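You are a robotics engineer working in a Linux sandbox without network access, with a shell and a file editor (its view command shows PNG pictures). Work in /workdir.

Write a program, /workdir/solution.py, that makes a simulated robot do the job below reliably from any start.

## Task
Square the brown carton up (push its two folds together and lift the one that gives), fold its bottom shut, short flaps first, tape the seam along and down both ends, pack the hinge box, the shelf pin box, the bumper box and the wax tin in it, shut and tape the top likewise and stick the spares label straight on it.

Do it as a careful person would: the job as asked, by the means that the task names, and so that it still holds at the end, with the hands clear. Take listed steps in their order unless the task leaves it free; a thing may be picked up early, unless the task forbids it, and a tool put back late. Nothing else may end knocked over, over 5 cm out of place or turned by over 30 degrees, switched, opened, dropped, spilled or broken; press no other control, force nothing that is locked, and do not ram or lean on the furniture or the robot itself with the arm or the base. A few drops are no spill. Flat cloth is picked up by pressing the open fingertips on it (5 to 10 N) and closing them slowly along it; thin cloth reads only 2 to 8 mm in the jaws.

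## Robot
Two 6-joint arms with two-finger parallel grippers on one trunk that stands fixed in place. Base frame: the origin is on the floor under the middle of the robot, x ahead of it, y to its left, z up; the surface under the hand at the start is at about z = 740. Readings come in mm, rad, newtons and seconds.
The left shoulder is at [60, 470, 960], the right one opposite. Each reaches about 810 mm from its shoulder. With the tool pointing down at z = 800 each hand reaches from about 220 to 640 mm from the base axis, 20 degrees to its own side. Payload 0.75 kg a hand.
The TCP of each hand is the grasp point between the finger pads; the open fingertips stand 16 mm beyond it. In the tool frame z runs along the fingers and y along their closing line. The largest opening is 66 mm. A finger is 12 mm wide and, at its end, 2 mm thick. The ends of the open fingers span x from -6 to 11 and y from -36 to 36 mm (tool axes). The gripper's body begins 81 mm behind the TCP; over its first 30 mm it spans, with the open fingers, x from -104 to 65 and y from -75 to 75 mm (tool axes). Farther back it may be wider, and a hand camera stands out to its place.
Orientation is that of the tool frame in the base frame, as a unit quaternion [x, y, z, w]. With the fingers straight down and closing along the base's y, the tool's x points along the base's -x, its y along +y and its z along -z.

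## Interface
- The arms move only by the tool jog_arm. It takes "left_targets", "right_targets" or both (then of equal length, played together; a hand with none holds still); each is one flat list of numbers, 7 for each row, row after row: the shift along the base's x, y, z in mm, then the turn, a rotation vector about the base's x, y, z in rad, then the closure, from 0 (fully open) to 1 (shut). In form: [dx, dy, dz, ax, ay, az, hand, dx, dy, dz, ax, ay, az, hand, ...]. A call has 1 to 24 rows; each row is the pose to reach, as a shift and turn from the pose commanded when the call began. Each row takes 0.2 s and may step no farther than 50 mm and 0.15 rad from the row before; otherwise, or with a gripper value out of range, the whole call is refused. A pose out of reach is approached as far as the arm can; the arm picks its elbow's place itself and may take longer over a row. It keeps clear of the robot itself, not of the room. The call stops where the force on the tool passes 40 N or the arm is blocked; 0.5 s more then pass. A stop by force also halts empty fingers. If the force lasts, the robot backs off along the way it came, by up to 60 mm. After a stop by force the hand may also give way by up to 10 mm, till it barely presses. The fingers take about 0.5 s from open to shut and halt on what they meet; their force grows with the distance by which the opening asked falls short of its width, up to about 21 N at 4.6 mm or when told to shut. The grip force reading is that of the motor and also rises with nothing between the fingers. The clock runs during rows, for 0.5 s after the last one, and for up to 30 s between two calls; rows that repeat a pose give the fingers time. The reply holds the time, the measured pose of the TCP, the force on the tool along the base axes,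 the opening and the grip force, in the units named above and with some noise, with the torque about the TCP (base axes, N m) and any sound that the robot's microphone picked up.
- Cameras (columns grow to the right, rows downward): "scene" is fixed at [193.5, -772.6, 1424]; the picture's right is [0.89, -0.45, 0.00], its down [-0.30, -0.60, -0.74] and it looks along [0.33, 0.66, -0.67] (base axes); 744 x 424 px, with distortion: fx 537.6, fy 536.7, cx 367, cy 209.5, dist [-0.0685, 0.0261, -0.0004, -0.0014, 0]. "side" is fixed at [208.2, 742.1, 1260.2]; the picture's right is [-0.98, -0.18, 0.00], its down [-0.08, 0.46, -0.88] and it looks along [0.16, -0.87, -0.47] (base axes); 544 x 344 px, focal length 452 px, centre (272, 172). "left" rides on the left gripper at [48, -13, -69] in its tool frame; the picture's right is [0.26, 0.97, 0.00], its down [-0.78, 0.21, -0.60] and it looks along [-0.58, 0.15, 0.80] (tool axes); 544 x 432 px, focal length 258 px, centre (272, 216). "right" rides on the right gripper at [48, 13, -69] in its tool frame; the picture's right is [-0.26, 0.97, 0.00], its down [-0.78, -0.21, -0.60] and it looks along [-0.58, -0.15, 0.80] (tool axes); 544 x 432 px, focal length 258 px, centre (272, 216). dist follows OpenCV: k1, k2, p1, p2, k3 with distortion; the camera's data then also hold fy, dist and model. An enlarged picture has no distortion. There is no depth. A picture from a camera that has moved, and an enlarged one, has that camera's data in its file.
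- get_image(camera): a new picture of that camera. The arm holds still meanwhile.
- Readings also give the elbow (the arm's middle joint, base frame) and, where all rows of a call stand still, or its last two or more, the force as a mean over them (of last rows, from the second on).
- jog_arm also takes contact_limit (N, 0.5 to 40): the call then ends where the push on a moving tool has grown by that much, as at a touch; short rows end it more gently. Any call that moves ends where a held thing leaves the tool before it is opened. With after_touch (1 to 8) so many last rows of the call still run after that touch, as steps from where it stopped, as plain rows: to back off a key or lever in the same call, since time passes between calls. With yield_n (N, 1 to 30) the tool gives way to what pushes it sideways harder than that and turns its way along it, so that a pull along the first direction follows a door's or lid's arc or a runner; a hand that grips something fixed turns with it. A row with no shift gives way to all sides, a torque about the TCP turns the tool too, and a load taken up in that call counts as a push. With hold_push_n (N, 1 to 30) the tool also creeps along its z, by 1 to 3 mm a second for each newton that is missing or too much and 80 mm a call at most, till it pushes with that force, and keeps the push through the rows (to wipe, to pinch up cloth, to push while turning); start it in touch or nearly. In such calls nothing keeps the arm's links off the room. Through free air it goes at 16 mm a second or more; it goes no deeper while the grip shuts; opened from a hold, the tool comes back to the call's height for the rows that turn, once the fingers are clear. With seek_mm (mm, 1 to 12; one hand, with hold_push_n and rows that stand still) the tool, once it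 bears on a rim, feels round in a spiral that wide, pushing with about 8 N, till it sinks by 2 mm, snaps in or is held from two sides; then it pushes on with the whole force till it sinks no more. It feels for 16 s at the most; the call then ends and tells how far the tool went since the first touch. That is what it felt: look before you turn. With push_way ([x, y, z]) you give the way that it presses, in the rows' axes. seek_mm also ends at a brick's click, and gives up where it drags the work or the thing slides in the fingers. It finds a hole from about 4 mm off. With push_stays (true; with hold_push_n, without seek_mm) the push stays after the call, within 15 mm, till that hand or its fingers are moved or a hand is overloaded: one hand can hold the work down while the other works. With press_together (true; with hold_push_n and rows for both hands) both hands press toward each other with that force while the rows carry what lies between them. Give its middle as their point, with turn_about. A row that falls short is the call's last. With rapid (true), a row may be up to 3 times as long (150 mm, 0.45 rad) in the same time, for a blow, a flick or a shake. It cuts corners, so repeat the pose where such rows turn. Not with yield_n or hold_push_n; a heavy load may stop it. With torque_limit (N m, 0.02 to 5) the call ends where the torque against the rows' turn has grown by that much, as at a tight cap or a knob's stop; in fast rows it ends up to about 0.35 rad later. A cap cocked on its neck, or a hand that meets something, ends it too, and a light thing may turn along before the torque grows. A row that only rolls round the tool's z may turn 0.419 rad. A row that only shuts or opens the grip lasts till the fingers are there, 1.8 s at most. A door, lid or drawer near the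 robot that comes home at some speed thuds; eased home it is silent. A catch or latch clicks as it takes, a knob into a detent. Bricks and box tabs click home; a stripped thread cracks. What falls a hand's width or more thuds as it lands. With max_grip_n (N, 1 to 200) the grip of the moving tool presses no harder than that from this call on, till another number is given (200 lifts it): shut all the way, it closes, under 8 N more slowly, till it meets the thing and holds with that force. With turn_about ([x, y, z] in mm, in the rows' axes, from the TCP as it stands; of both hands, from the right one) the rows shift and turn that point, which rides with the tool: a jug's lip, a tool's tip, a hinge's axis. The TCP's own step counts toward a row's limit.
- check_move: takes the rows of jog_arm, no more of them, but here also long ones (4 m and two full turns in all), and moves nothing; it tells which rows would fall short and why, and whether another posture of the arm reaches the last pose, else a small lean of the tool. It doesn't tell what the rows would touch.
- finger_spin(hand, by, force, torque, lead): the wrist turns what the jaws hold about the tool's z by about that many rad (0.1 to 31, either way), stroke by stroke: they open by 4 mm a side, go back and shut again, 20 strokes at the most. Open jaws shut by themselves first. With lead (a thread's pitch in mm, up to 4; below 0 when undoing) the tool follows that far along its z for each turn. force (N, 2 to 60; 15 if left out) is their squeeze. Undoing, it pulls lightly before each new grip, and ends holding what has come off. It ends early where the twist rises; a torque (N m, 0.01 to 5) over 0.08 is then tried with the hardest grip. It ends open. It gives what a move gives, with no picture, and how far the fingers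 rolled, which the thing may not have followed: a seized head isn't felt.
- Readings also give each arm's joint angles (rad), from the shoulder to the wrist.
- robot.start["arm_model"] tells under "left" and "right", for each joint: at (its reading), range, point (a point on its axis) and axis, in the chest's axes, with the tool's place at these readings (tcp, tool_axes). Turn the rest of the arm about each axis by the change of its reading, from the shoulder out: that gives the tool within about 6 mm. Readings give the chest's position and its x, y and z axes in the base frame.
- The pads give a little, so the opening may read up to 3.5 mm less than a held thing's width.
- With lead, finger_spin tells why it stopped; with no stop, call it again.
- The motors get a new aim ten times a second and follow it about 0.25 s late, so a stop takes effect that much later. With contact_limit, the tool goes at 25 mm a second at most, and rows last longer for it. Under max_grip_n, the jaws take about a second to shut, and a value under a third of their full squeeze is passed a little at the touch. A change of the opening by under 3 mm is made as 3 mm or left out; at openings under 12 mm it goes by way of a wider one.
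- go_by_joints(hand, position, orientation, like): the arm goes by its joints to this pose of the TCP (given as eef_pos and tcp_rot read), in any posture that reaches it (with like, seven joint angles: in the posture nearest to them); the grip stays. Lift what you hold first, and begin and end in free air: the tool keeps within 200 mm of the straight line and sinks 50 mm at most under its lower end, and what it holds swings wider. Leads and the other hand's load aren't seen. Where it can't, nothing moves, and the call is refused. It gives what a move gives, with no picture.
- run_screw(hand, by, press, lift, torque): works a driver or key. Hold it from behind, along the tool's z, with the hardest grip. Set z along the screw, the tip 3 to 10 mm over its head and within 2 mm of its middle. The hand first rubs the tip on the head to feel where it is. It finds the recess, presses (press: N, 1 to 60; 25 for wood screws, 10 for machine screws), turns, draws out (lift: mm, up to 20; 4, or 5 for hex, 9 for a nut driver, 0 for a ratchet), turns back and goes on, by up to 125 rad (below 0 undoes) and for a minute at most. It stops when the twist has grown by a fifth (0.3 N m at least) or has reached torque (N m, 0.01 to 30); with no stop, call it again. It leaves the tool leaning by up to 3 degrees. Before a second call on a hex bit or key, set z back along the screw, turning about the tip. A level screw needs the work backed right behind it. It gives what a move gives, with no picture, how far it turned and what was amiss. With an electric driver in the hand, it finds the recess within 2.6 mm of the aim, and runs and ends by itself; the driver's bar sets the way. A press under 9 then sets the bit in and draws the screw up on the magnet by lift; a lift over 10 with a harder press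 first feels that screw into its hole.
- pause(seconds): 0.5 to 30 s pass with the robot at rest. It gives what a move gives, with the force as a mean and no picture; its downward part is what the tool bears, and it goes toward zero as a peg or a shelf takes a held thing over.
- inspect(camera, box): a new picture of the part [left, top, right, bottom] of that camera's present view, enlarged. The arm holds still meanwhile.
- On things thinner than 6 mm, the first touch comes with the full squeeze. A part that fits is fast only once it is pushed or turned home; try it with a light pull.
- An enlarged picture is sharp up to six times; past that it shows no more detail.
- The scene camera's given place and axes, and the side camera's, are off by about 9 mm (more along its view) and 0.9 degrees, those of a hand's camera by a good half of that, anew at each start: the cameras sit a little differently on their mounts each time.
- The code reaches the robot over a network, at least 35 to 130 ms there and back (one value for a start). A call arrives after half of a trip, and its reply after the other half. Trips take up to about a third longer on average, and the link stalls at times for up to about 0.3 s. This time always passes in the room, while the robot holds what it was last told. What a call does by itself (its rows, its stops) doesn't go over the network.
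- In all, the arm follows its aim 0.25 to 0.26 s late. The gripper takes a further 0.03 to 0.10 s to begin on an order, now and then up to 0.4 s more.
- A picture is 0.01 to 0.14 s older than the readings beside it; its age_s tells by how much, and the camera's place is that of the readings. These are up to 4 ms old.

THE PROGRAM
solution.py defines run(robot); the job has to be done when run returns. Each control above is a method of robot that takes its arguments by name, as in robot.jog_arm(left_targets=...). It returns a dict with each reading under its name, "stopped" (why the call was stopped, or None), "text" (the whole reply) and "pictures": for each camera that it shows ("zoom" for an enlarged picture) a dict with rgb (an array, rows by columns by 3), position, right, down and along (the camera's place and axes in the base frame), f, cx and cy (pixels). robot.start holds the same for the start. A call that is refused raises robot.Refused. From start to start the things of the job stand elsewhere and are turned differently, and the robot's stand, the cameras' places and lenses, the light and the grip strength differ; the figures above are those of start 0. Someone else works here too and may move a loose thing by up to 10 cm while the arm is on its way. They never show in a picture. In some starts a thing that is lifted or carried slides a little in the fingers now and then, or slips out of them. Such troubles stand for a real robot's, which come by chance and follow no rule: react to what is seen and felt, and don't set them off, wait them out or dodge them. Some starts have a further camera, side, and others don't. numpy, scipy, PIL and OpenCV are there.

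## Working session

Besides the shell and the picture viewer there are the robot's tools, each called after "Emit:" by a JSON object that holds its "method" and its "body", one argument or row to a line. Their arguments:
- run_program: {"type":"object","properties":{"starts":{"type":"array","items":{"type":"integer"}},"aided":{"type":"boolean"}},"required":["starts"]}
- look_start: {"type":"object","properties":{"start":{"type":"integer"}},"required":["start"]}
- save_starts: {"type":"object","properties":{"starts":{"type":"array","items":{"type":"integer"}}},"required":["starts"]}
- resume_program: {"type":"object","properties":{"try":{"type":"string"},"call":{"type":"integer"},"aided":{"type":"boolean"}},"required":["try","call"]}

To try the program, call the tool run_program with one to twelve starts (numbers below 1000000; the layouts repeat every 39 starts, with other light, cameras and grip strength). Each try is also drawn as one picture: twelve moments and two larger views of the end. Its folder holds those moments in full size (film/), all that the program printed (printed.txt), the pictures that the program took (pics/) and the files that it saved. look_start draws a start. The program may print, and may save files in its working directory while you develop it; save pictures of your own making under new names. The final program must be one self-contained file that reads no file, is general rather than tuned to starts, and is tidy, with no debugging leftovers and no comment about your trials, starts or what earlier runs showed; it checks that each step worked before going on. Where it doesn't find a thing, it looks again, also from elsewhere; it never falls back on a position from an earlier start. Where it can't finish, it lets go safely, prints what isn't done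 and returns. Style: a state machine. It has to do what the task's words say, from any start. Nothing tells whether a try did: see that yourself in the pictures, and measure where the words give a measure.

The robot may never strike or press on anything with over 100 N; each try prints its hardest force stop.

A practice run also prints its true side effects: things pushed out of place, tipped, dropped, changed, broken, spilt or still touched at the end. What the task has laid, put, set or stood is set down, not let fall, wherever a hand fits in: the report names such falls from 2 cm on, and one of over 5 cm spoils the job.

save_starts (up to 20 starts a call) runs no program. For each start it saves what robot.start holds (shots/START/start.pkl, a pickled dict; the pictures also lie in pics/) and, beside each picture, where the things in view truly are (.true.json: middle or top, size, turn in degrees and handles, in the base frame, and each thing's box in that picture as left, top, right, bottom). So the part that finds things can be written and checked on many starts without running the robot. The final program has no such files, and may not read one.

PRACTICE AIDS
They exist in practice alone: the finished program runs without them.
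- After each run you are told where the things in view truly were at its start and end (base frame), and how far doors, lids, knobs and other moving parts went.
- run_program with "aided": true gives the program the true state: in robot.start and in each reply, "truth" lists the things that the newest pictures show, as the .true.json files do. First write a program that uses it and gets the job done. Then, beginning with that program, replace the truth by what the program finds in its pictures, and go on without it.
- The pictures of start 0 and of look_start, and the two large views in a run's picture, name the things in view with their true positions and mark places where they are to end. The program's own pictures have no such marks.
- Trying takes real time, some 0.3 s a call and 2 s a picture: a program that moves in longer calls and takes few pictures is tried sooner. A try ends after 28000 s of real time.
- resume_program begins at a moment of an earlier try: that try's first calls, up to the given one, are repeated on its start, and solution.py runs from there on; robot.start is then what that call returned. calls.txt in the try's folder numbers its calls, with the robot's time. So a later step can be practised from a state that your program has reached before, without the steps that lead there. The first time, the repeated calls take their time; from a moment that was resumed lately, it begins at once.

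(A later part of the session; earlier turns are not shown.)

View /workdir/v/a.png

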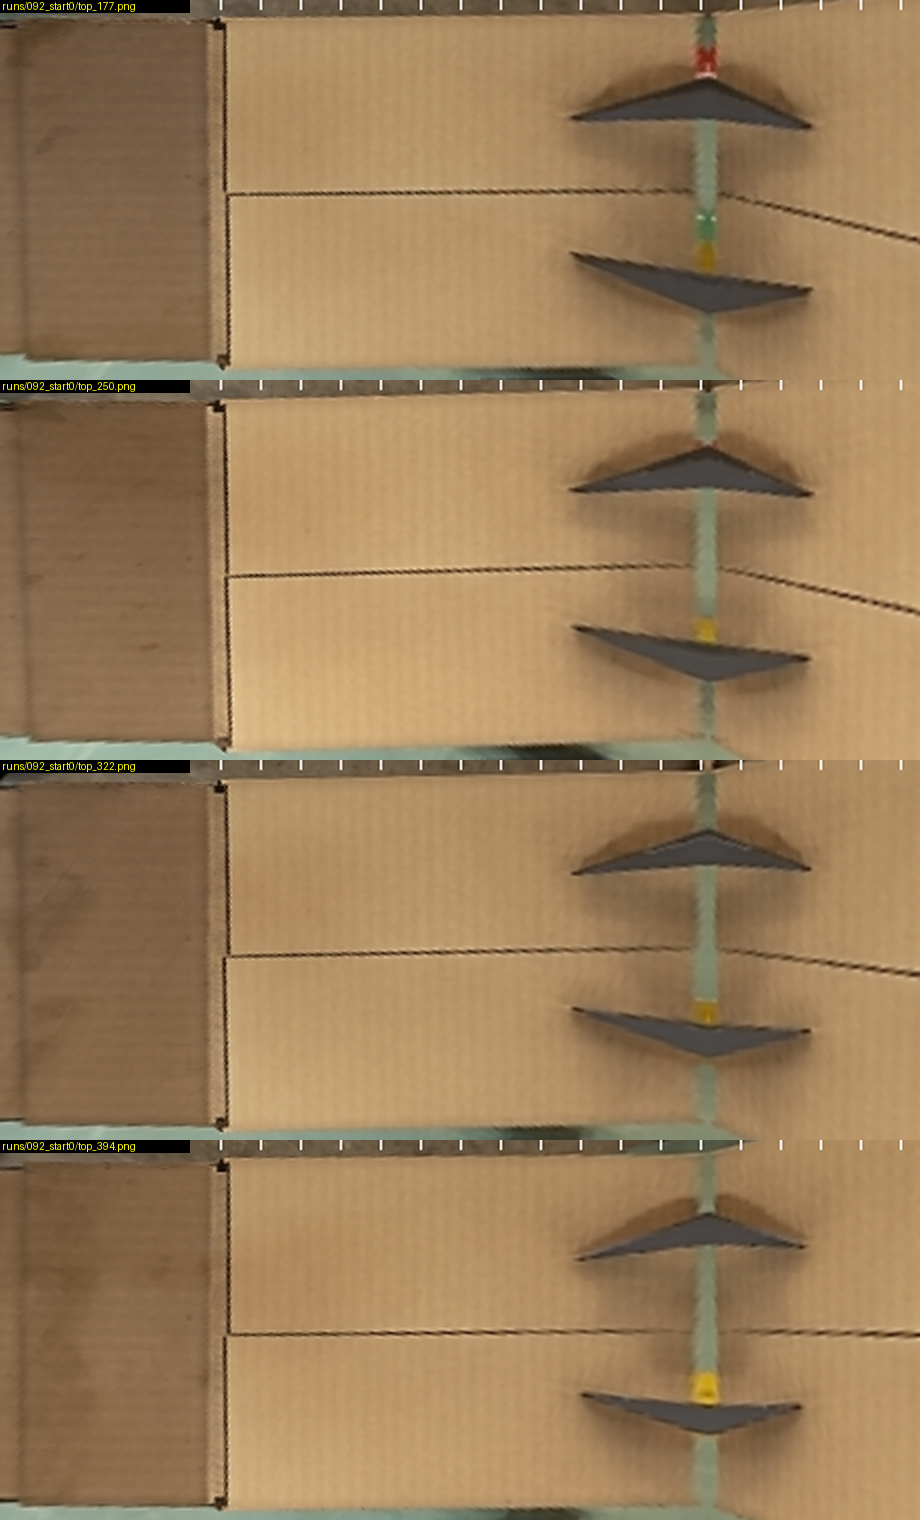

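```bash
cd /workdir && head -150 runs/092_start0/printed.txt | cut -c1-220
```

```text
== #111 t=0 cpu 1 lay_tape
  #112 hold [-58.2 -18.   17.5  50. ] centre err [7.6 4.4 1. ] tilt 51/50 yaw 11/11
  #116 hold [-59.2 -17.8  18.   47.5] centre err [7.1 0.9 2.3] tilt 89/90 yaw 95/92
  #119 4.0 [   2.9 -135.9  -50.1] [  3.  -6. -10.] [-1.  2. 15.] bBf=90 fBf=90 lBf=93 lw= 92
  #120 5.5 [   3.1 -135.9  -49.8] [  3.  -8. -10.] [-1.  2. 14.] bBf=90 fBf=90 lBf=93 lw= 92
  #121 7.0 [   1.1 -132.6  -51. ] [  1.  -9. -10.] [-2.  2. 14.] c[374, -154, 876] y0.7 b 92
  #122 8.5 [  -2.  -129.7  -50.8] [  1.  -8. -10.] [-0.  2. 15.] c[373, -152, 876] y0.0 b 92
  #123 10.0 [  -3.4 -128.4  -51.8] [  3.  -9. -10.] [-1.  2. 14.] c[373, -150, 876] y0.0 b 92
  #124 11.5 [  -4.2 -123.7  -50.9] [  3.  -8. -10.] [-1.  1. 15.] c[373, -146, 876] y0.5 b 92
  #125 13.0 [  -6.8 -122.9  -51.5] [ 3. -8. -8.] [-2.  3. 14.] c[373, -145, 876] y0.5 b 92
  #128 hold [-57.2 -18.2  17.   48.5] centre err [5.4 2.1 3.6] tilt 92/93 yaw 83/81
  #132 4 [   4.6 -115.9    9.4] [-5. -6. -5.] [-1.  1. 14.] c[373, -144, 876] y0.5 b 92
  #133 heard: rip
  #133 6 [   4.7 -115.7    9.4] [-4. -5. -5.] [-1.  1. 15.] c[373, -144, 876] y0.5 b 92
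  #134 6 [  11.5 -105.4   12. ] [-1. -8. -1.] [-1.  1. 14.] c[373, -144, 876] y0.5 b 91
  #135 8 [  11.3 -105.    12.4] [-3. -9.  0.] [ 0.  1. 15.] c[372, -144, 876] y0.5 b 90
  #136 10 [  10.4 -104.2   12.6] [-3. -8.  1.] [-1.  1. 15.] c[372, -144, 876] y0.5 b 90
  #137 6 [ 17.7 -88.3  18.1] [ -2. -10.   2.] [-1.  2. 15.] c[372, -144, 876] y0.5 b 90
  #138 8 [ 18.  -87.2  17.7] [-2. -9.  4.] [-1.  1. 14.] c[372, -144, 876] y0.2 b 89
  #139 10 [ 16.8 -86.6  17.5] [-2. -9.  5.] [ 0.  1. 14.] c[370, -144, 876] y0.2 b 88
  #140 6 [ 23.8 -75.1  20.1] [  0. -11.   5.] [-1.  2. 15.] c[369, -144, 876] y0.5 b 87
  #141 8 [ 21.9 -72.6  20.3] [  1. -10.   5.] [-0.  1. 14.] c[364, -144, 876] y0.5 b 86
  #142 10 [ 20.3 -70.   19.9] [ -1. -10.   7.] [ 0.  0. 13.] c[360, -144, 876] y0.2 b 86
  #143 6 [ 25.8 -59.6  20.2] [  1. -12.   5.] [ 0.  0. 14.] c[359, -144, 876] y0.5 b 84
  #144 8 [ 23.8 -55.6  20. ] [  0. -12.   7.] [-0. -0. 15.] c[355, -144, 875] y0.5 b 83
  #145 10 [ 21.5 -52.9  20.1] [ -0. -10.   8.] [ 0. -0. 14.] c[354, -144, 875] y0.5 b 82
  #146 6 [ 27.5 -43.2  19.9] [  0. -13.   7.] [-0.  0. 15.] c[356, -144, 875] y0.5 b 81
  #147 8 [ 25.6 -40.9  20.2] [ -0. -12.   7.] [-0.  0. 15.] c[356, -144, 875] y0.2 b 80
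  #148 10 [ 24.9 -40.3  18.6] [ -0. -11.   8.] [-1.  0. 14.] c[353, -144, 875] y0.5 b 79
  #149 6 [ 30.6 -25.4  18.4] [  2. -14.   6.] [ 0.  1. 14.] c[353, -144, 875] y0.5 b 77
  #150 8 [ 27.3 -22.2  17.1] [  0. -14.   8.] [-1.  0. 14.] c[350, -141, 874] y-0.5  76
  #151 10 [ 25.2 -21.3  16.7] [  1. -13.   9.] [-0.  0. 13.] c[348, -141, 874] y-0.7  76
  #152 heard: snap
== #153 t=290 cpu 2 return_gun
  #154 hold [-65.5 -18.    8.   65. ] centre err [24.2  0.9 -2.8] tilt 108/91 yaw 40/94
  #156 hold [-63.5 -17.    8.   56. ] centre err [ 6.2  6.2 -3.3] tilt 57/47 yaw 11/5
  #161 confirm True tape [487, -525, 12] err [5.9 4. ] 1
  #162 heard: rip
== #162 t=309 cpu 2 assess
  #166 seen [ 371.5 -135.     0.5] sh 90 [90. 90.] [90. 56.] | true c[368, -138, 876] y-0.7 bBf=54 fBf=54 lBf=93 lw=90 rBf=93
== #166 t=317 cpu 3 fold_long
== #175 t=332 cpu 3 fetch_gun
   taped ..................
  #177 seen [ 373.  -135.5   -0.5] sh 92 [90. 90.] [90. 90.] | true c[369, -138, 876] y-0.5 bBf=90 fBf=90 ftf=3 lBf=93 lw=90 rBf=93
  #180 confirm True tape [487, -525, 12] err [5.9 4. ] 1
== #184 t=351 cpu 4 lay_tape
  #185 hold [-59.5 -18.6  20.5  50.2] centre err [7.2 4.  1.8] tilt 52/51 yaw 11/11
  #188 hold [-59.5 -17.8  19.5  49.5] centre err [6.7 1.2 3.2] tilt 90/91 yaw 90/88
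  #192 4.0 [   2.5 -137.1  -48.7] [  1.  -7. -10.] [-1.  2. 17.] c[370, -137, 876] y-0.7  91
  #193 5.5 [   2.7 -136.2  -50.7] [  2.  -9. -10.] [-2.  2. 16.] c[369, -137, 876] y-0.9  92
  #194 7.0 [  -1.  -134.2  -49.4] [ 1. -8. -9.] [-2.  1. 16.] c[368, -135, 876] y-1.4  91
  #195 8.5 [  -1.8 -133.5  -49.5] [  2.  -8. -10.] [-0.  1. 17.] c[368, -134, 876] y-1.7  91
  #196 10.0 [  -4.9 -128.6  -50.2] [  4.  -8. -11.] [ 0.  1. 17.] c[367, -130, 876] y-1.4  91
  #197 11.5 [  -5.7 -128.3  -51.3] [  2. -10. -10.] [-1.  1. 16.] c[368, -129, 876] y-1.2  91
  #198 13.0 [ -10.1 -123.4  -50.7] [  2.  -8. -10.] [-1.  1. 17.] c[367, -124, 876] y-1.4  91
  #201 hold [-58.5 -18.2  19.2  48. ] centre err [4.4 2.7 4.5] tilt 90/92 yaw 88/79
  #205 heard: rip
  #205 4 [   4.8 -110.9   12.2] [-3. -4. -6.] [-1.  0. 16.] c[367, -124, 876] y-1.4  94
  #206 4 [  12.5 -102.8   15.2] [-2. -9. -2.] [-1.  0. 16.] c[367, -124, 876] y-1.4  94
  #207 6 [  12.6 -101.7   15.7] [-3. -8.  0.] [ 0.  1. 17.] c[367, -124, 876] y-1.4  94
  #208 8 [  14.  -102.2   15.5] [-1. -8.  0.] [-0.  1. 17.] c[367, -124, 876] y-1.4  94
  #209 4 [ 18.4 -86.4  19.5] [ -1. -10.   1.] [-1. -1. 16.] c[367, -124, 876] y-1.4  94
  #210 6 [ 18.4 -86.   19.7] [ -2. -11.   3.] [-1.  1. 16.] c[364, -124, 876] y-1.4  93
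  #211 8 [ 18.5 -86.4  18.9] [ -2. -10.   4.] [-1.  0. 16.] c[362, -124, 876] y-1.7  92
  #212 4 [ 26.2 -77.1  19.9] [  0. -12.   2.] [ 0. -1. 16.] c[361, -124, 876] y-1.4  92
  #213 6 [ 23.3 -73.2  20.5] [ -1. -11.   6.] [-1.  0. 16.] c[361, -124, 876] y-1.4  91
  #214 8 [ 21.9 -71.3  21.4] [ -2. -11.   6.] [-1. -0. 16.] c[362, -124, 876] y-1.7  90
  #215 4 [ 28.6 -60.2  22.3] [ -0. -13.   5.] [ 0.  1. 16.] c[361, -123, 876] y-1.4  88
  #216 6 [ 26.8 -56.9  23. ] [ -2. -14.   8.] [-0. -0. 16.] c[361, -123, 876] y-1.4  87
  #217 8 [ 25.4 -54.6  23.4] [ -2. -13.  10.] [-1. -0. 17.] c[360, -123, 876] y-1.6  87
  #218 4 [ 31.3 -41.   22.5] [  0. -13.   6.] [-0. -0. 16.] c[360, -123, 876] y-1.4  84
  #219 6 [ 28.3 -37.9  22.6] [  0. -13.   8.] [-1.  1. 16.] c[358, -123, 876] y-1.6  83
  #220 8 [ 25.  -35.3  22.5] [ -1. -13.   8.] [-0. -1. 16.] c[356, -122, 876] y-1.7  83
  #221 4 [ 31.1 -22.9  20.5] [ -0. -15.   5.] [-1.  1. 16.] c[356, -122, 876] y-1.7  80
  #222 6 [ 29.  -19.7  20.4] [  0. -13.   6.] [ 2. -2. 16.] c[352, -122, 875] y-1.6  80
  #223 8 [ 27.2 -18.3  19.4] [  0. -14.   9.] [ 1. -0. 14.] c[346, -122, 874] y-1.6  79
  #224 heard: snap
== #225 t=420 cpu 5 return_gun
  #226 hold [-69.  -18.3   8.2  62. ] centre err [21.1  1.1 -2.5] tilt 106/93 yaw 42/85
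  #228 hold [-66.5 -17.6   8.4  56.5] centre err [ 4.9  5.4 -4.2] tilt 57/48 yaw 11/6
  #233 confirm True tape [492, -525, 13] err [5.6 4.3] 1
  #234 heard: rip
== #234 t=438 cpu 6 assess
  #238 seen [ 366.5 -116.5   -0.5] sh 90 [90. 90.] [51. 56.] | true c[365, -119, 876] y-1.4 bBf=54 fBf=54 lBf=93 lw=90 rBf=93
== #238 t=446 cpu 7 fold_long
== #248 t=462 cpu 7 fetch_gun
   taped ..................
  #250 seen [ 370.  -117.5   -2.2] sh 93 [90. 90.] [90. 90.] | true c[366, -119, 876] y-1.4 bBf=90 fBf=90 ftf=4 lBf=93 lw=90 rBf=93
  #253 confirm True tape [491, -525, 13] err [5.2 3.7] 1
== #259 t=484 cpu 7 lay_tape
  #260 hold [-59.9 -18.2  19.5  50. ] centre err [7.8 3.8 0.8] tilt 51/51 yaw 13/13
  #263 hold [-61.  -17.6  19.5  48.5] centre err [6.5 1.1 2.2] tilt 90/91 yaw 89/86
  #266 4.0 [   2.2 -136.2  -50. ] [  2.  -7. -10.] [-3.  2. 16.] c[366, -119, 876] y-1.4  92
  #267 5.5 [   3.2 -136.   -48.1] [  1.  -9. -10.] [-3.  3. 16.] c[366, -119, 876] y-1.4  92
  #268 7.0 [   1.  -134.   -48.6] [  1. -10. -10.] [-3.  2. 16.] c[366, -117, 876] y-1.6  92
  #269 8.5 [  -2.8 -130.   -48.9] [  2.  -8. -10.] [-3.  2. 16.] c[363, -114, 876] y-2.8  92
  #270 10.0 [  -4.3 -129.1  -48.4] [  2.  -8. -11.] [-2.  2. 17.] c[363, -112, 876] y-2.8  92
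  #271 11.5 [  -7.7 -125.8  -48.7] [  1.  -9. -11.] [-2.  2. 16.] c[364, -109, 876] y-2.1  92
  #272 13.0 [ -10.4 -124.6  -47.9] [  2.  -8. -10.] [-1.  2. 16.] c[364, -108, 876] y-2.1  92
  #275 hold [-57.5 -19.   15.8  50.5] centre err [3.8 1.8 5.1] tilt 93/93 yaw 74/77
  #277 heard: rip
  #277 4 [   5.1 -115.2   12. ] [-3. -6. -4.] [-1.  2. 17.] c[364, -108, 876] y-2.1  91
  #278 4 [  13.3 -105.1   15.3] [ -3. -10.  -1.] [-1.  1. 16.] c[364, -108, 876] y-2.1  90
  #279 6 [  13.2 -104.1   15.6] [-3. -8.  2.] [-2.  2. 16.] c[363, -108, 876] y-1.9  90
  #280 8 [  12.5 -103.    16.5] [-2. -9.  2.] [-2.  1. 16.] c[362, -108, 876] y-2.1  89
  #281 4 [ 19.6 -89.7  18.9] [ -2. -10.   1.] [-1.  0. 18.] c[362, -108, 876] y-2.1  89
  #282 6 [ 18.5 -88.   19.1] [ -1. -11.   4.] [-2.  2. 16.] c[360, -108, 876] y-2.1  88
  #283 8 [ 18.8 -87.6  18.2] [ -1. -10.   5.] [-2.  2. 15.] c[358, -108, 876] y-2.1  86
  #284 4 [ 25.  -73.7  19.6] [  0. -12.   4.] [-2.  2. 16.] c[354, -108, 876] y-1.9  84
  #285 6 [ 22.7 -70.2  20.6] [-1. -9.  4.] [-2.  3. 16.] c[354, -108, 876] y-2.1  83
  #286 8 [ 20.5 -67.7  20.5] [ -1. -10.   5.] [-2.  1. 15.] c[353, -108, 876] y-1.9  82
  #287 4 [ 24.1 -56.6  18.9] [ -0. -13.   3.] [-1.  2. 17.] c[352, -108, 876] y-2.1  79
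  #288 6 [ 24.6 -53.2  19.3] [ -0. -13.   6.] [-1.  1. 15.] c[352, -108, 876] y-2.1  78
  #289 8 [ 19.9 -51.9  18.2] [ -1. -10.   6.] [-1.  2. 16.] c[352, -108, 875] y-2.1  77
  #290 4 [ 21.5 -33.4  14.8] [ -1. -13.   0.] [-2.  2. 16.] c[352, -107, 875] y-2.1  71
  #291 6 [ 19.3 -31.1  13.8] [ -2. -11.  -0.] [-2.  1. 16.] c[352, -107, 875] y-2.1  69
  #292 8 [ 16.2 -30.4  11.3] [ -1. -11.   1.] [-2.  2. 16.] c[352, -107, 875] y-2.1  67
  #293 4 [ 14.5 -12.1   8.8] [ -2. -12.  -4.] [-0.  1. 16.] c[350, -101, 876] y-5.7  64
  #294 6 [13.7 -8.5  9.4] [ -2. -10.  -1.] [-1.  3. 16.] c[350, -100, 876] y-6.1  63
  #295 8 [10.1 -8.7  6.6] [ -3. -10.  -2.] [-1.  1. 16.] c[350, -100, 876] y-6.1  62
  #296 heard: snap
== #297 t=550 cpu 8 return_gun
  #298 hold [-70.  -18.9   7.8  58. ] centre err [9.3 1.7 3.4] tilt 99/94 yaw 55/77
  #300 hold [-71.5 -18.7   9.8  56.2] centre err [7.9 3.7 0.4] tilt 57/52 yaw 11/9
  #305 confirm False tape [502, -522, 11] err [11.6  3.5] 0
  #306 heard: rip
== #306 t=568 cpu 9 assess
  #310 seen [359.  -96.5  -5.2] sh 90 [90. 90.] [50. 57.] | true c[358, -99, 876] y-5.9 bBf=54 fBf=54 lBf=93 lw=89 rBf=93
== #310 t=576 cpu 10 fold_long
== #320 t=592 cpu 10 fetch_gun
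   taped ..................
  #322 seen [359.5 -97.5  -6.2] sh 92 [90. 90.] [90. 90.] | true c[356, -100, 876] y-5.6 bBf=90 fBf=90 ftf=5 lBf=93 lw=89 rBf=93
  #325 confirm True tape [495, -522, 12] err [5.3 4.1] 1
== #330 t=613 cpu 11 lay_tape
  #331 hold [-59.5 -17.6  17.5  49.8] centre err [7.6 3.8 1.3] tilt 51/50 yaw 12/12
  #334 hold [-60.5 -18.3  17.   49.2] centre err [ 7.2 -0.   3.3] tilt 90/91 yaw 83/83
  #338 4.0 [   5.1 -135.9  -49.9] [  1.  -8. -11.] [-3.  3. 14.] c[356, -100, 876] y-5.6  92
  #339 5.5 [   3.9 -134.3  -50. ] [  2.  -7. -11.] [-3.  2. 14.] c[356, -98, 876] y-5.6 b 92
  #340 7.0 [   0.3 -132.2  -49. ] [  2.  -8. -10.] [-1.  2. 14.] c[356, -98, 876] y-5.6 b 91
  #341 8.5 [  -2.  -131.   -49.5] [ 2. -8. -9.] [-3.  2. 15.] c[356, -94, 876] y-5.4 b 91
  #342 10.0 [  -6.7 -127.7  -48.5] [  1.  -6. -11.] [-2.  1. 14.] c[358, -91, 876] y-5.4 b 91
  #343 11.5 [  -7.3 -127.1  -49.4] [  2.  -8. -11.] [-1.  2. 14.] c[358, -90, 876] y-5.4 b 91
  #344 13.0 [ -11.2 -124.8  -47.5] [  2.  -8. -11.] [-1.  2. 14.] c[357, -88, 876] y-5.2 b 91
  #347 hold [-58.5 -18.4  16.5  48.2] centre err [4.5 2.4 4.2] tilt 91/91 yaw 81/79
  #350 heard: rip
  #350 4 [   6.6 -114.2   11.2] [-2. -7. -4.] [-1.  1. 15.] c[357, -88, 876] y-5.2 b 92
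  #351 4 [  16.  -103.5   15. ] [-1. -9. -0.] [-2.  1. 14.] c[358, -88, 876] y-5.4 b 92
  #352 6 [  16.2 -101.9   15.4] [-2. -9.  2.] [-2.  1. 14.] c[358, -88, 876] y-5.4 b 91
  #353 8 [  14.8 -102.9   14.1] [ -2. -10.   3.] [-1.  2. 15.] c[357, -88, 876] y-5.2 b 90
  #354 4 [ 20.7 -87.3  18. ] [ -1. -11.   2.] [-1.  1. 15.] c[357, -88, 876] y-5.2 b 90
```

```bash
cd /workdir && cat src/h_tape.py
```

```text
# --------------------------------------------------------------------- taping

class Taping(Folding):
    """The states that lay the tape. A strip runs up the right wall and past the middle of the seam."""

    def hold_seam(self):
        """Set the left hand astride the seam."""
        way = [self.on_seam(LEFT, 0, 85, 70), self.on_seam(LEFT, 0, 55, 8), self.on_seam(LEFT, 0, 55)]
        self.travel(self.choose([0], lambda _: {LEFT: way})[1], 0)
        self.place({LEFT: way[1]}, 3)
        self.move({LEFT: way[2:]}, 4, {LEFT: [ZERO, -18 * EZ]})
        return self.fetch_gun

    def gun_swung(self, place, pitch, hold, lift=0):
        """The hand's pose as the gun is tipped up on its nose at a place."""
        nose = held(self.gun.pose(place), (Gun.NOSE, np.eye(3)))
        point = Gun.GRIP + pitch / hold[3] * (hold[:3] - Gun.GRIP)
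        return held(held(shifted(nose, lift * EZ), (-ry(pitch) @ Gun.NOSE, ry(pitch))), self.gun.hand((*point, pitch)))

    def fetch_gun(self):
        """Take the gun by its handle. Its nose stays down as it is lifted, so it swings in the jaws."""
        gun, arm = self.gun, self.arms[RIGHT]
        self.see_carton([RIGHT])
        if self.carton.long.min() < 82:
            raise Failure("the long flaps are not held down")

        def way(twist):
            poses = [self.gun_swung(gun.place, pitch, Gun.HOLD) for pitch in (0, 12, 25, 37, 50)]
            poses = [shifted(poses[0], 150 * EZ), shifted(poses[0], 45 * EZ), *poses, shifted(poses[-1], 60 * EZ)]
            return {RIGHT: [(p, rz(twist) @ R) for p, R in poses]}

        for _ in range(3):
            twist, postures = self.choose((0, 4, -4, 8, -8), way, self.obstacles(gun), 0.1)
            self.travel(postures, 0.1)
            if self.confirm(gun, self.view(RIGHT)):
                break
        else:
            raise Failure("the tape gun does not stay in its place")
        if gun.home is None or np.linalg.norm((gun.place - gun.home)[:2]) > 30:
            gun.home = gun.place
        high, above, grasp, *up = way(twist)[RIGHT]
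        self.place({RIGHT: above})
        self.place({RIGHT: grasp}, 2, 1, step=15)
        self.grip({RIGHT: 1})
        if not 16 < self.opening(RIGHT) < 27:
            self.grip({RIGHT: 0})
            self.move({RIGHT: [high]})
            return self.again("the tape gun is not in the grip", self.fetch_gun)
        gun.place, gun.hold, arm.load = None, Gun.HOLD, 3 * EZ
        self.move({RIGHT: up}, 18)
        return self.lay_tape

    def check_gun(self):
        """Bring up to date how the gun sits in the jaws."""
        if not (16 < self.opening(RIGHT) < 27 and self.gun.refit_hold(self.view(RIGHT))):
            raise Failure("the tape gun has left the grip")
        p, R = self.gun.hand()
        self.arms[RIGHT].carried = (np.vstack([box.points(35) for box in self.gun.bulk[1:]]) - p) @ R

    def roller_at(self, y, z, slant=None):
        """The hand's pose with the roller at y and so high over the flaps; at the wall the gun lies as level as the table allows."""
        roller = self.carton.point(3, y, 52.5 + z)
        if slant is None:
            slant = min(78, 60.2 + np.degrees(np.arcsin(np.clip((roller[2] - TABLE - 55) / 120, -1, 1))))
        R = self.carton.pose()[1] @ rx(slant) @ np.column_stack([-EZ, -EY, -EX]) @ ry(2)
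        return held((roller - R @ Gun.ROLLER, R), self.gun.hand())

    def roll_over(self, pieces, way, forces):
        """Roll over one piece after another; where no tape is heard to come off, again and harder."""
        proven = None
        for piece in pieces:
            for force in forces if proven is None else forces[forces >= proven][:3]:
                self.move({RIGHT: piece}, 5, {RIGHT: force * way})
                p,R=held(self.pose(RIGHT),inverse(self.gun.hand())); c,Y=self.carton.pose(); print('  #%d'%self.robot.n,force,(p+R@Gun.ROLLER-c)@Y-52.5*EZ,self.force(RIGHT).round(),self.force(LEFT).round(),cstate(self)[:24],self.robot.truth['red tape gun']['tilt'])
                if self.heard("rip"):
                    proven = force
                    break
            if proven is None:
                return

    def lay_tape(self):
        at, toward = self.roller_at, self.carton.pose()[1][:, 1]
        bare = [piece for piece, taped in zip(Carton.PIECES[:10], self.tape) if not taped]
        wall, seam = [z for y, z in bare if z], [y for y, z in bare if not z]
        self.check_gun()
        way = [at(-215, 30, 45), at(-175, -52), at(-136, -52), at(-136, -10), at(-112, 28, 15), at(20, 14, 15)]
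        self.travel(self.choose([0], lambda _: {RIGHT: way}, [TRUNK])[1])
        self.move({LEFT: [self.on_seam(LEFT, 0, 55, -2)]}, 1, {LEFT: -24 * EZ})
        if wall:
            self.check_gun()
            self.move({RIGHT: [at(-175, wall[0] - 4)]}, 20)
            self.place({RIGHT: at(-148, wall[0] - 4)})
            self.roll_over([[at(-136, z - 4), at(-136, z + 3)] for z in wall], toward, np.arange(4, 14, 1.5))
            self.move({RIGHT: [at(-152, wall[-1] + 5), at(-150, 0), at(-140, 30, 45)]}, 15)
        if seam:
            self.move({RIGHT: [at(seam[0] - 4, 30, 15)]}, 15)
            self.check_gun()
            self.place({RIGHT: at(seam[0] - 4, 20, 15)}, step=5)
            self.roll_over([[at(y - 4, 14, 15), at(y + 4, 14, 15)] for y in seam], -EZ, np.arange(4, 24, 2))
            self.move({RIGHT: [shifted(self.pose(RIGHT), 30 * EZ), at(-20, 140, 15)]}, 22)
        self.move({RIGHT: [at(-200, 100, 15)]}, 25)
        return self.return_gun

    def return_gun(self):
        """Set the gun's nose down, and lay it over on its side where it was."""
        gun, arm = self.gun, self.arms[RIGHT]
        self.check_gun()

        def way(twist):
            place, swing = gun.home + vec(0, 0, twist), gun.hold[3]
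            return {RIGHT: [self.gun_swung(place, swing, gun.hold, 70),
                            *(self.gun_swung(place, k * swing, gun.hold) for k in (1, 0.75, 0.5, 0.25, 0))]}

        twist, postures = self.choose((0, 4, -4, 8, -8), way, [TRUNK])
        self.travel(postures)
        self.check_gun()
        self.move({RIGHT: way(twist)[RIGHT][1:]}, 15, free=False)
        gun.place, gun.hold, arm.load, arm.carried = gun.home + vec(0, 0, twist), None, ZERO, arm.carried[:0]
        self.move({RIGHT: [arm.aim]}, free=False)
        self.grip({RIGHT: 0.2})
        self.move({RIGHT: [shifted(arm.aim, 150 * EZ)]})
        self.confirm(gun, self.view(RIGHT))
        self.move({LEFT: [self.on_seam(LEFT, 0, 57, 20), self.on_seam(LEFT, 0, 120, 90)]}, 15)
        return self.assess
```

```bash
cd /workdir && sed -n '/^def run/,$p' runs/067_start0/solution.py | head -120; cat runs/067_start0/printed.txt | cut -c1-220 | head -80
```

```text
def run(robot):
    b=Dev(robot,(0,1)); A=b.arms[Rt]; A.load=V(0,0,3); b.rebase(A)
    c=V(357,-111,928.5); Y=rz(0)
    H=gunhold(b) if not DRY else (V(57,-18,40),FL.T@ry(49.5),49.5)
    def tip(h,x,y,z):
        R=lean(Y@V(0,SIDE[h],0),55); return c+Y@V(x,y,z)-R@V(10,0,16),R
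    def at(y,z,th=0): return gunpose(H,c+Y@V(0,y,z),Y@gunR(th))
    def pr(t): DRY or print(t,(Y.T@(roller(b,H)-c)).round(),b.force(Rt).round(),b.opening(Rt),gunhold(b)[0].round(),b.force(L).round(),b.pose(L)[0].round(),b.state()[:16])
    def rip(): return 'heard: rip' in b.reply.get('text','')
    b.move({L:[tip(L,0,50,0)]},step=10,forces={L:V(0,0,-4)}); b.move({L:[tip(L,0,50,0)]},forces={L:V(0,-3,-25)}); pr('anchor')
    th=-78
    b.move({Rt:[at(-190,20,-45),at(-170,-62,th)]},step=20); b.place({Rt:at(-145,-62,th)}); pr('pre')
    b.move({Rt:[at(-145,-54,th)]},step=4); pr('base')
    for F in (4,6,8,10,12):
        b.move({Rt:[at(-134,-58,th),at(-134,-46,th)]},step=4,forces={Rt:V(0,F,0)}); pr(F)
        if rip(): break
    for z in (-30,-10): b.move({Rt:[at(-134,z,th)]},step=6,forces={Rt:V(0,F,0)}); pr(z)
    b.move({Rt:[at(-150,-5,th),at(-140,28,-45),at(-112,28,-15)]},step=15); pr('over')
    for F in (1,2,3,4,5,6):
        b.move({Rt:[at(-116,9,-15),at(-106,9,-15)]},step=4,forces={Rt:V(0,0,-F)}); pr(F)
        if rip(): break
    b.move({Rt:[at(20,9,-15)]},step=8,forces={Rt:V(0,0,-6)}); pr('run')
    b.move({Rt:[at(20,40,-15),at(-20,140,-15)]},step=20); pr('up')
    b.move({Rt:[at(-200,100,-15)]}); b.move({L:[tip(L,0,100,70)]}); pr('off')
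    # put back
    G=rz(10); O=V(474,-529,769); NOSE=V(153.5,-50.5,-29)
    def home(pitch,lift=0):
        Rg=G@ry(pitch); R=Rg@H[1].T; return O+G@NOSE+V(0,0,lift)-R@(H[0]+H[1]@NOSE),R
    P=V(400,-480,1120)
    b.move({Rt:[(P,rz(a)@FL) for a in (180,130,70,10)]})
    g=lambda: DRY or print(b.truth['red tape gun']['centre'],b.truth['red tape gun']['yaw'],b.truth['red tape gun']['tilt'],b.force(Rt).round(),b.pose(Rt)[0].round())
    b.move({Rt:[home(H[2],60),home(H[2],0)]},step=20); g()
    T=G@FL; grip=O+G@V(-52,-17,-3); N=O+G@NOSE
    for k in (.75,.5,.25,0):
        b.move({Rt:[(N+G@ry(H[2]*k)@G.T@(grip-N),T)]},step=20,free=False); g()
    A.load=ZERO; b.grip({Rt:0}); g(); b.move({Rt:[(grip+V(0,0,150),T)]}); g()
    b.pic('scene')
anchor [  -1. -151.   43.] [5. 3. 0.] 21.9 [ 58. -18.  39.] [-4.  5. 23.] [352. -58. 946.] C[270, -114, 876
pre [   0. -145.  -63.] [  1.  -1. -10.] 21.9 [ 57. -18.  38.] [-2.  3. 23.] [351. -58. 946.] C[270, -114, 876
base [  -2. -145.  -52.] [ 1. -1. -9.] 21.9 [ 57. -18.  39.] [-1.  3. 23.] [351. -58. 946.] C[270, -114, 876
    heard: rip
4 [  -1. -134.  -46.] [  2.  -6. -10.] 21.9 [ 57. -18.  37.] [-2.  3. 23.] [351. -58. 946.] C[268, -114, 876
    heard: rip
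-30 [  -2. -134.  -31.] [  2.  -6. -10.] 21.9 [ 57. -20.  38.] [-2.  3. 22.] [351. -58. 946.] C[268, -114, 876
    heard: rip
-10 [  -1. -134.  -12.] [ 1. -5. -8.] 21.9 [ 58. -19.  37.] [-2.  4. 22.] [352. -59. 946.] C[267, -114, 876
over [   1. -114.   26.] [-4. -2. -9.] 21.9 [ 57. -19.  38.] [-1.  3. 22.] [350. -59. 946.] C[267, -114, 876
    heard: rip
1 [   3. -104.   10.] [-2. -3. -1.] 21.9 [ 57. -19.  37.] [-2.  2. 22.] [350. -59. 946.] C[267, -114, 876
    heard: rip, rip, rip
run [10. 10.  9.] [-2. -7.  3.] 21.9 [ 59. -19.  34.] [-1.  3. 23.] [350. -59. 946.] C[267, -114, 876
    heard: snap
up [ -2. -19. 133.] [-4. -2. -9.] 21.9 [ 59. -18.  33.] [-2.  1. 23.] [351. -60. 947.] C[266, -114, 876
off [   1. -202.  104.] [ 4.  2. -0.] 21.9 [ 61. -19.  34.] [ 5. -5. -1.] [354.   1. 996.] C[266, -114, 876
[537.0, -520.0, 873.0] 9.0 49 [ 1. -0. -2.] [ 495. -544.  915.]
[531.0, -520.0, 854.0] 9.0 39 [-1.  0.  2.] [ 484. -544.  888.]
[507.0, -523.0, 830.0] 9.0 26 [ 7. -1. -3.] [ 457. -549.  852.]
[490.0, -525.0, 804.0] 9.0 14 [ 1. -0.  1.] [ 439. -551.  815.]
[479.0, -527.0, 772.0] 9.0 2 [2. 1. 0.] [ 429. -554.  769.]
[478.0, -529.0, 769.0] 9.0 0 [-1.  0.  1.] [ 427. -554.  768.]
[478.0, -529.0, 769.0] 9.0 0 [ 0. -1. -4.] [ 428. -557.  919.]
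```

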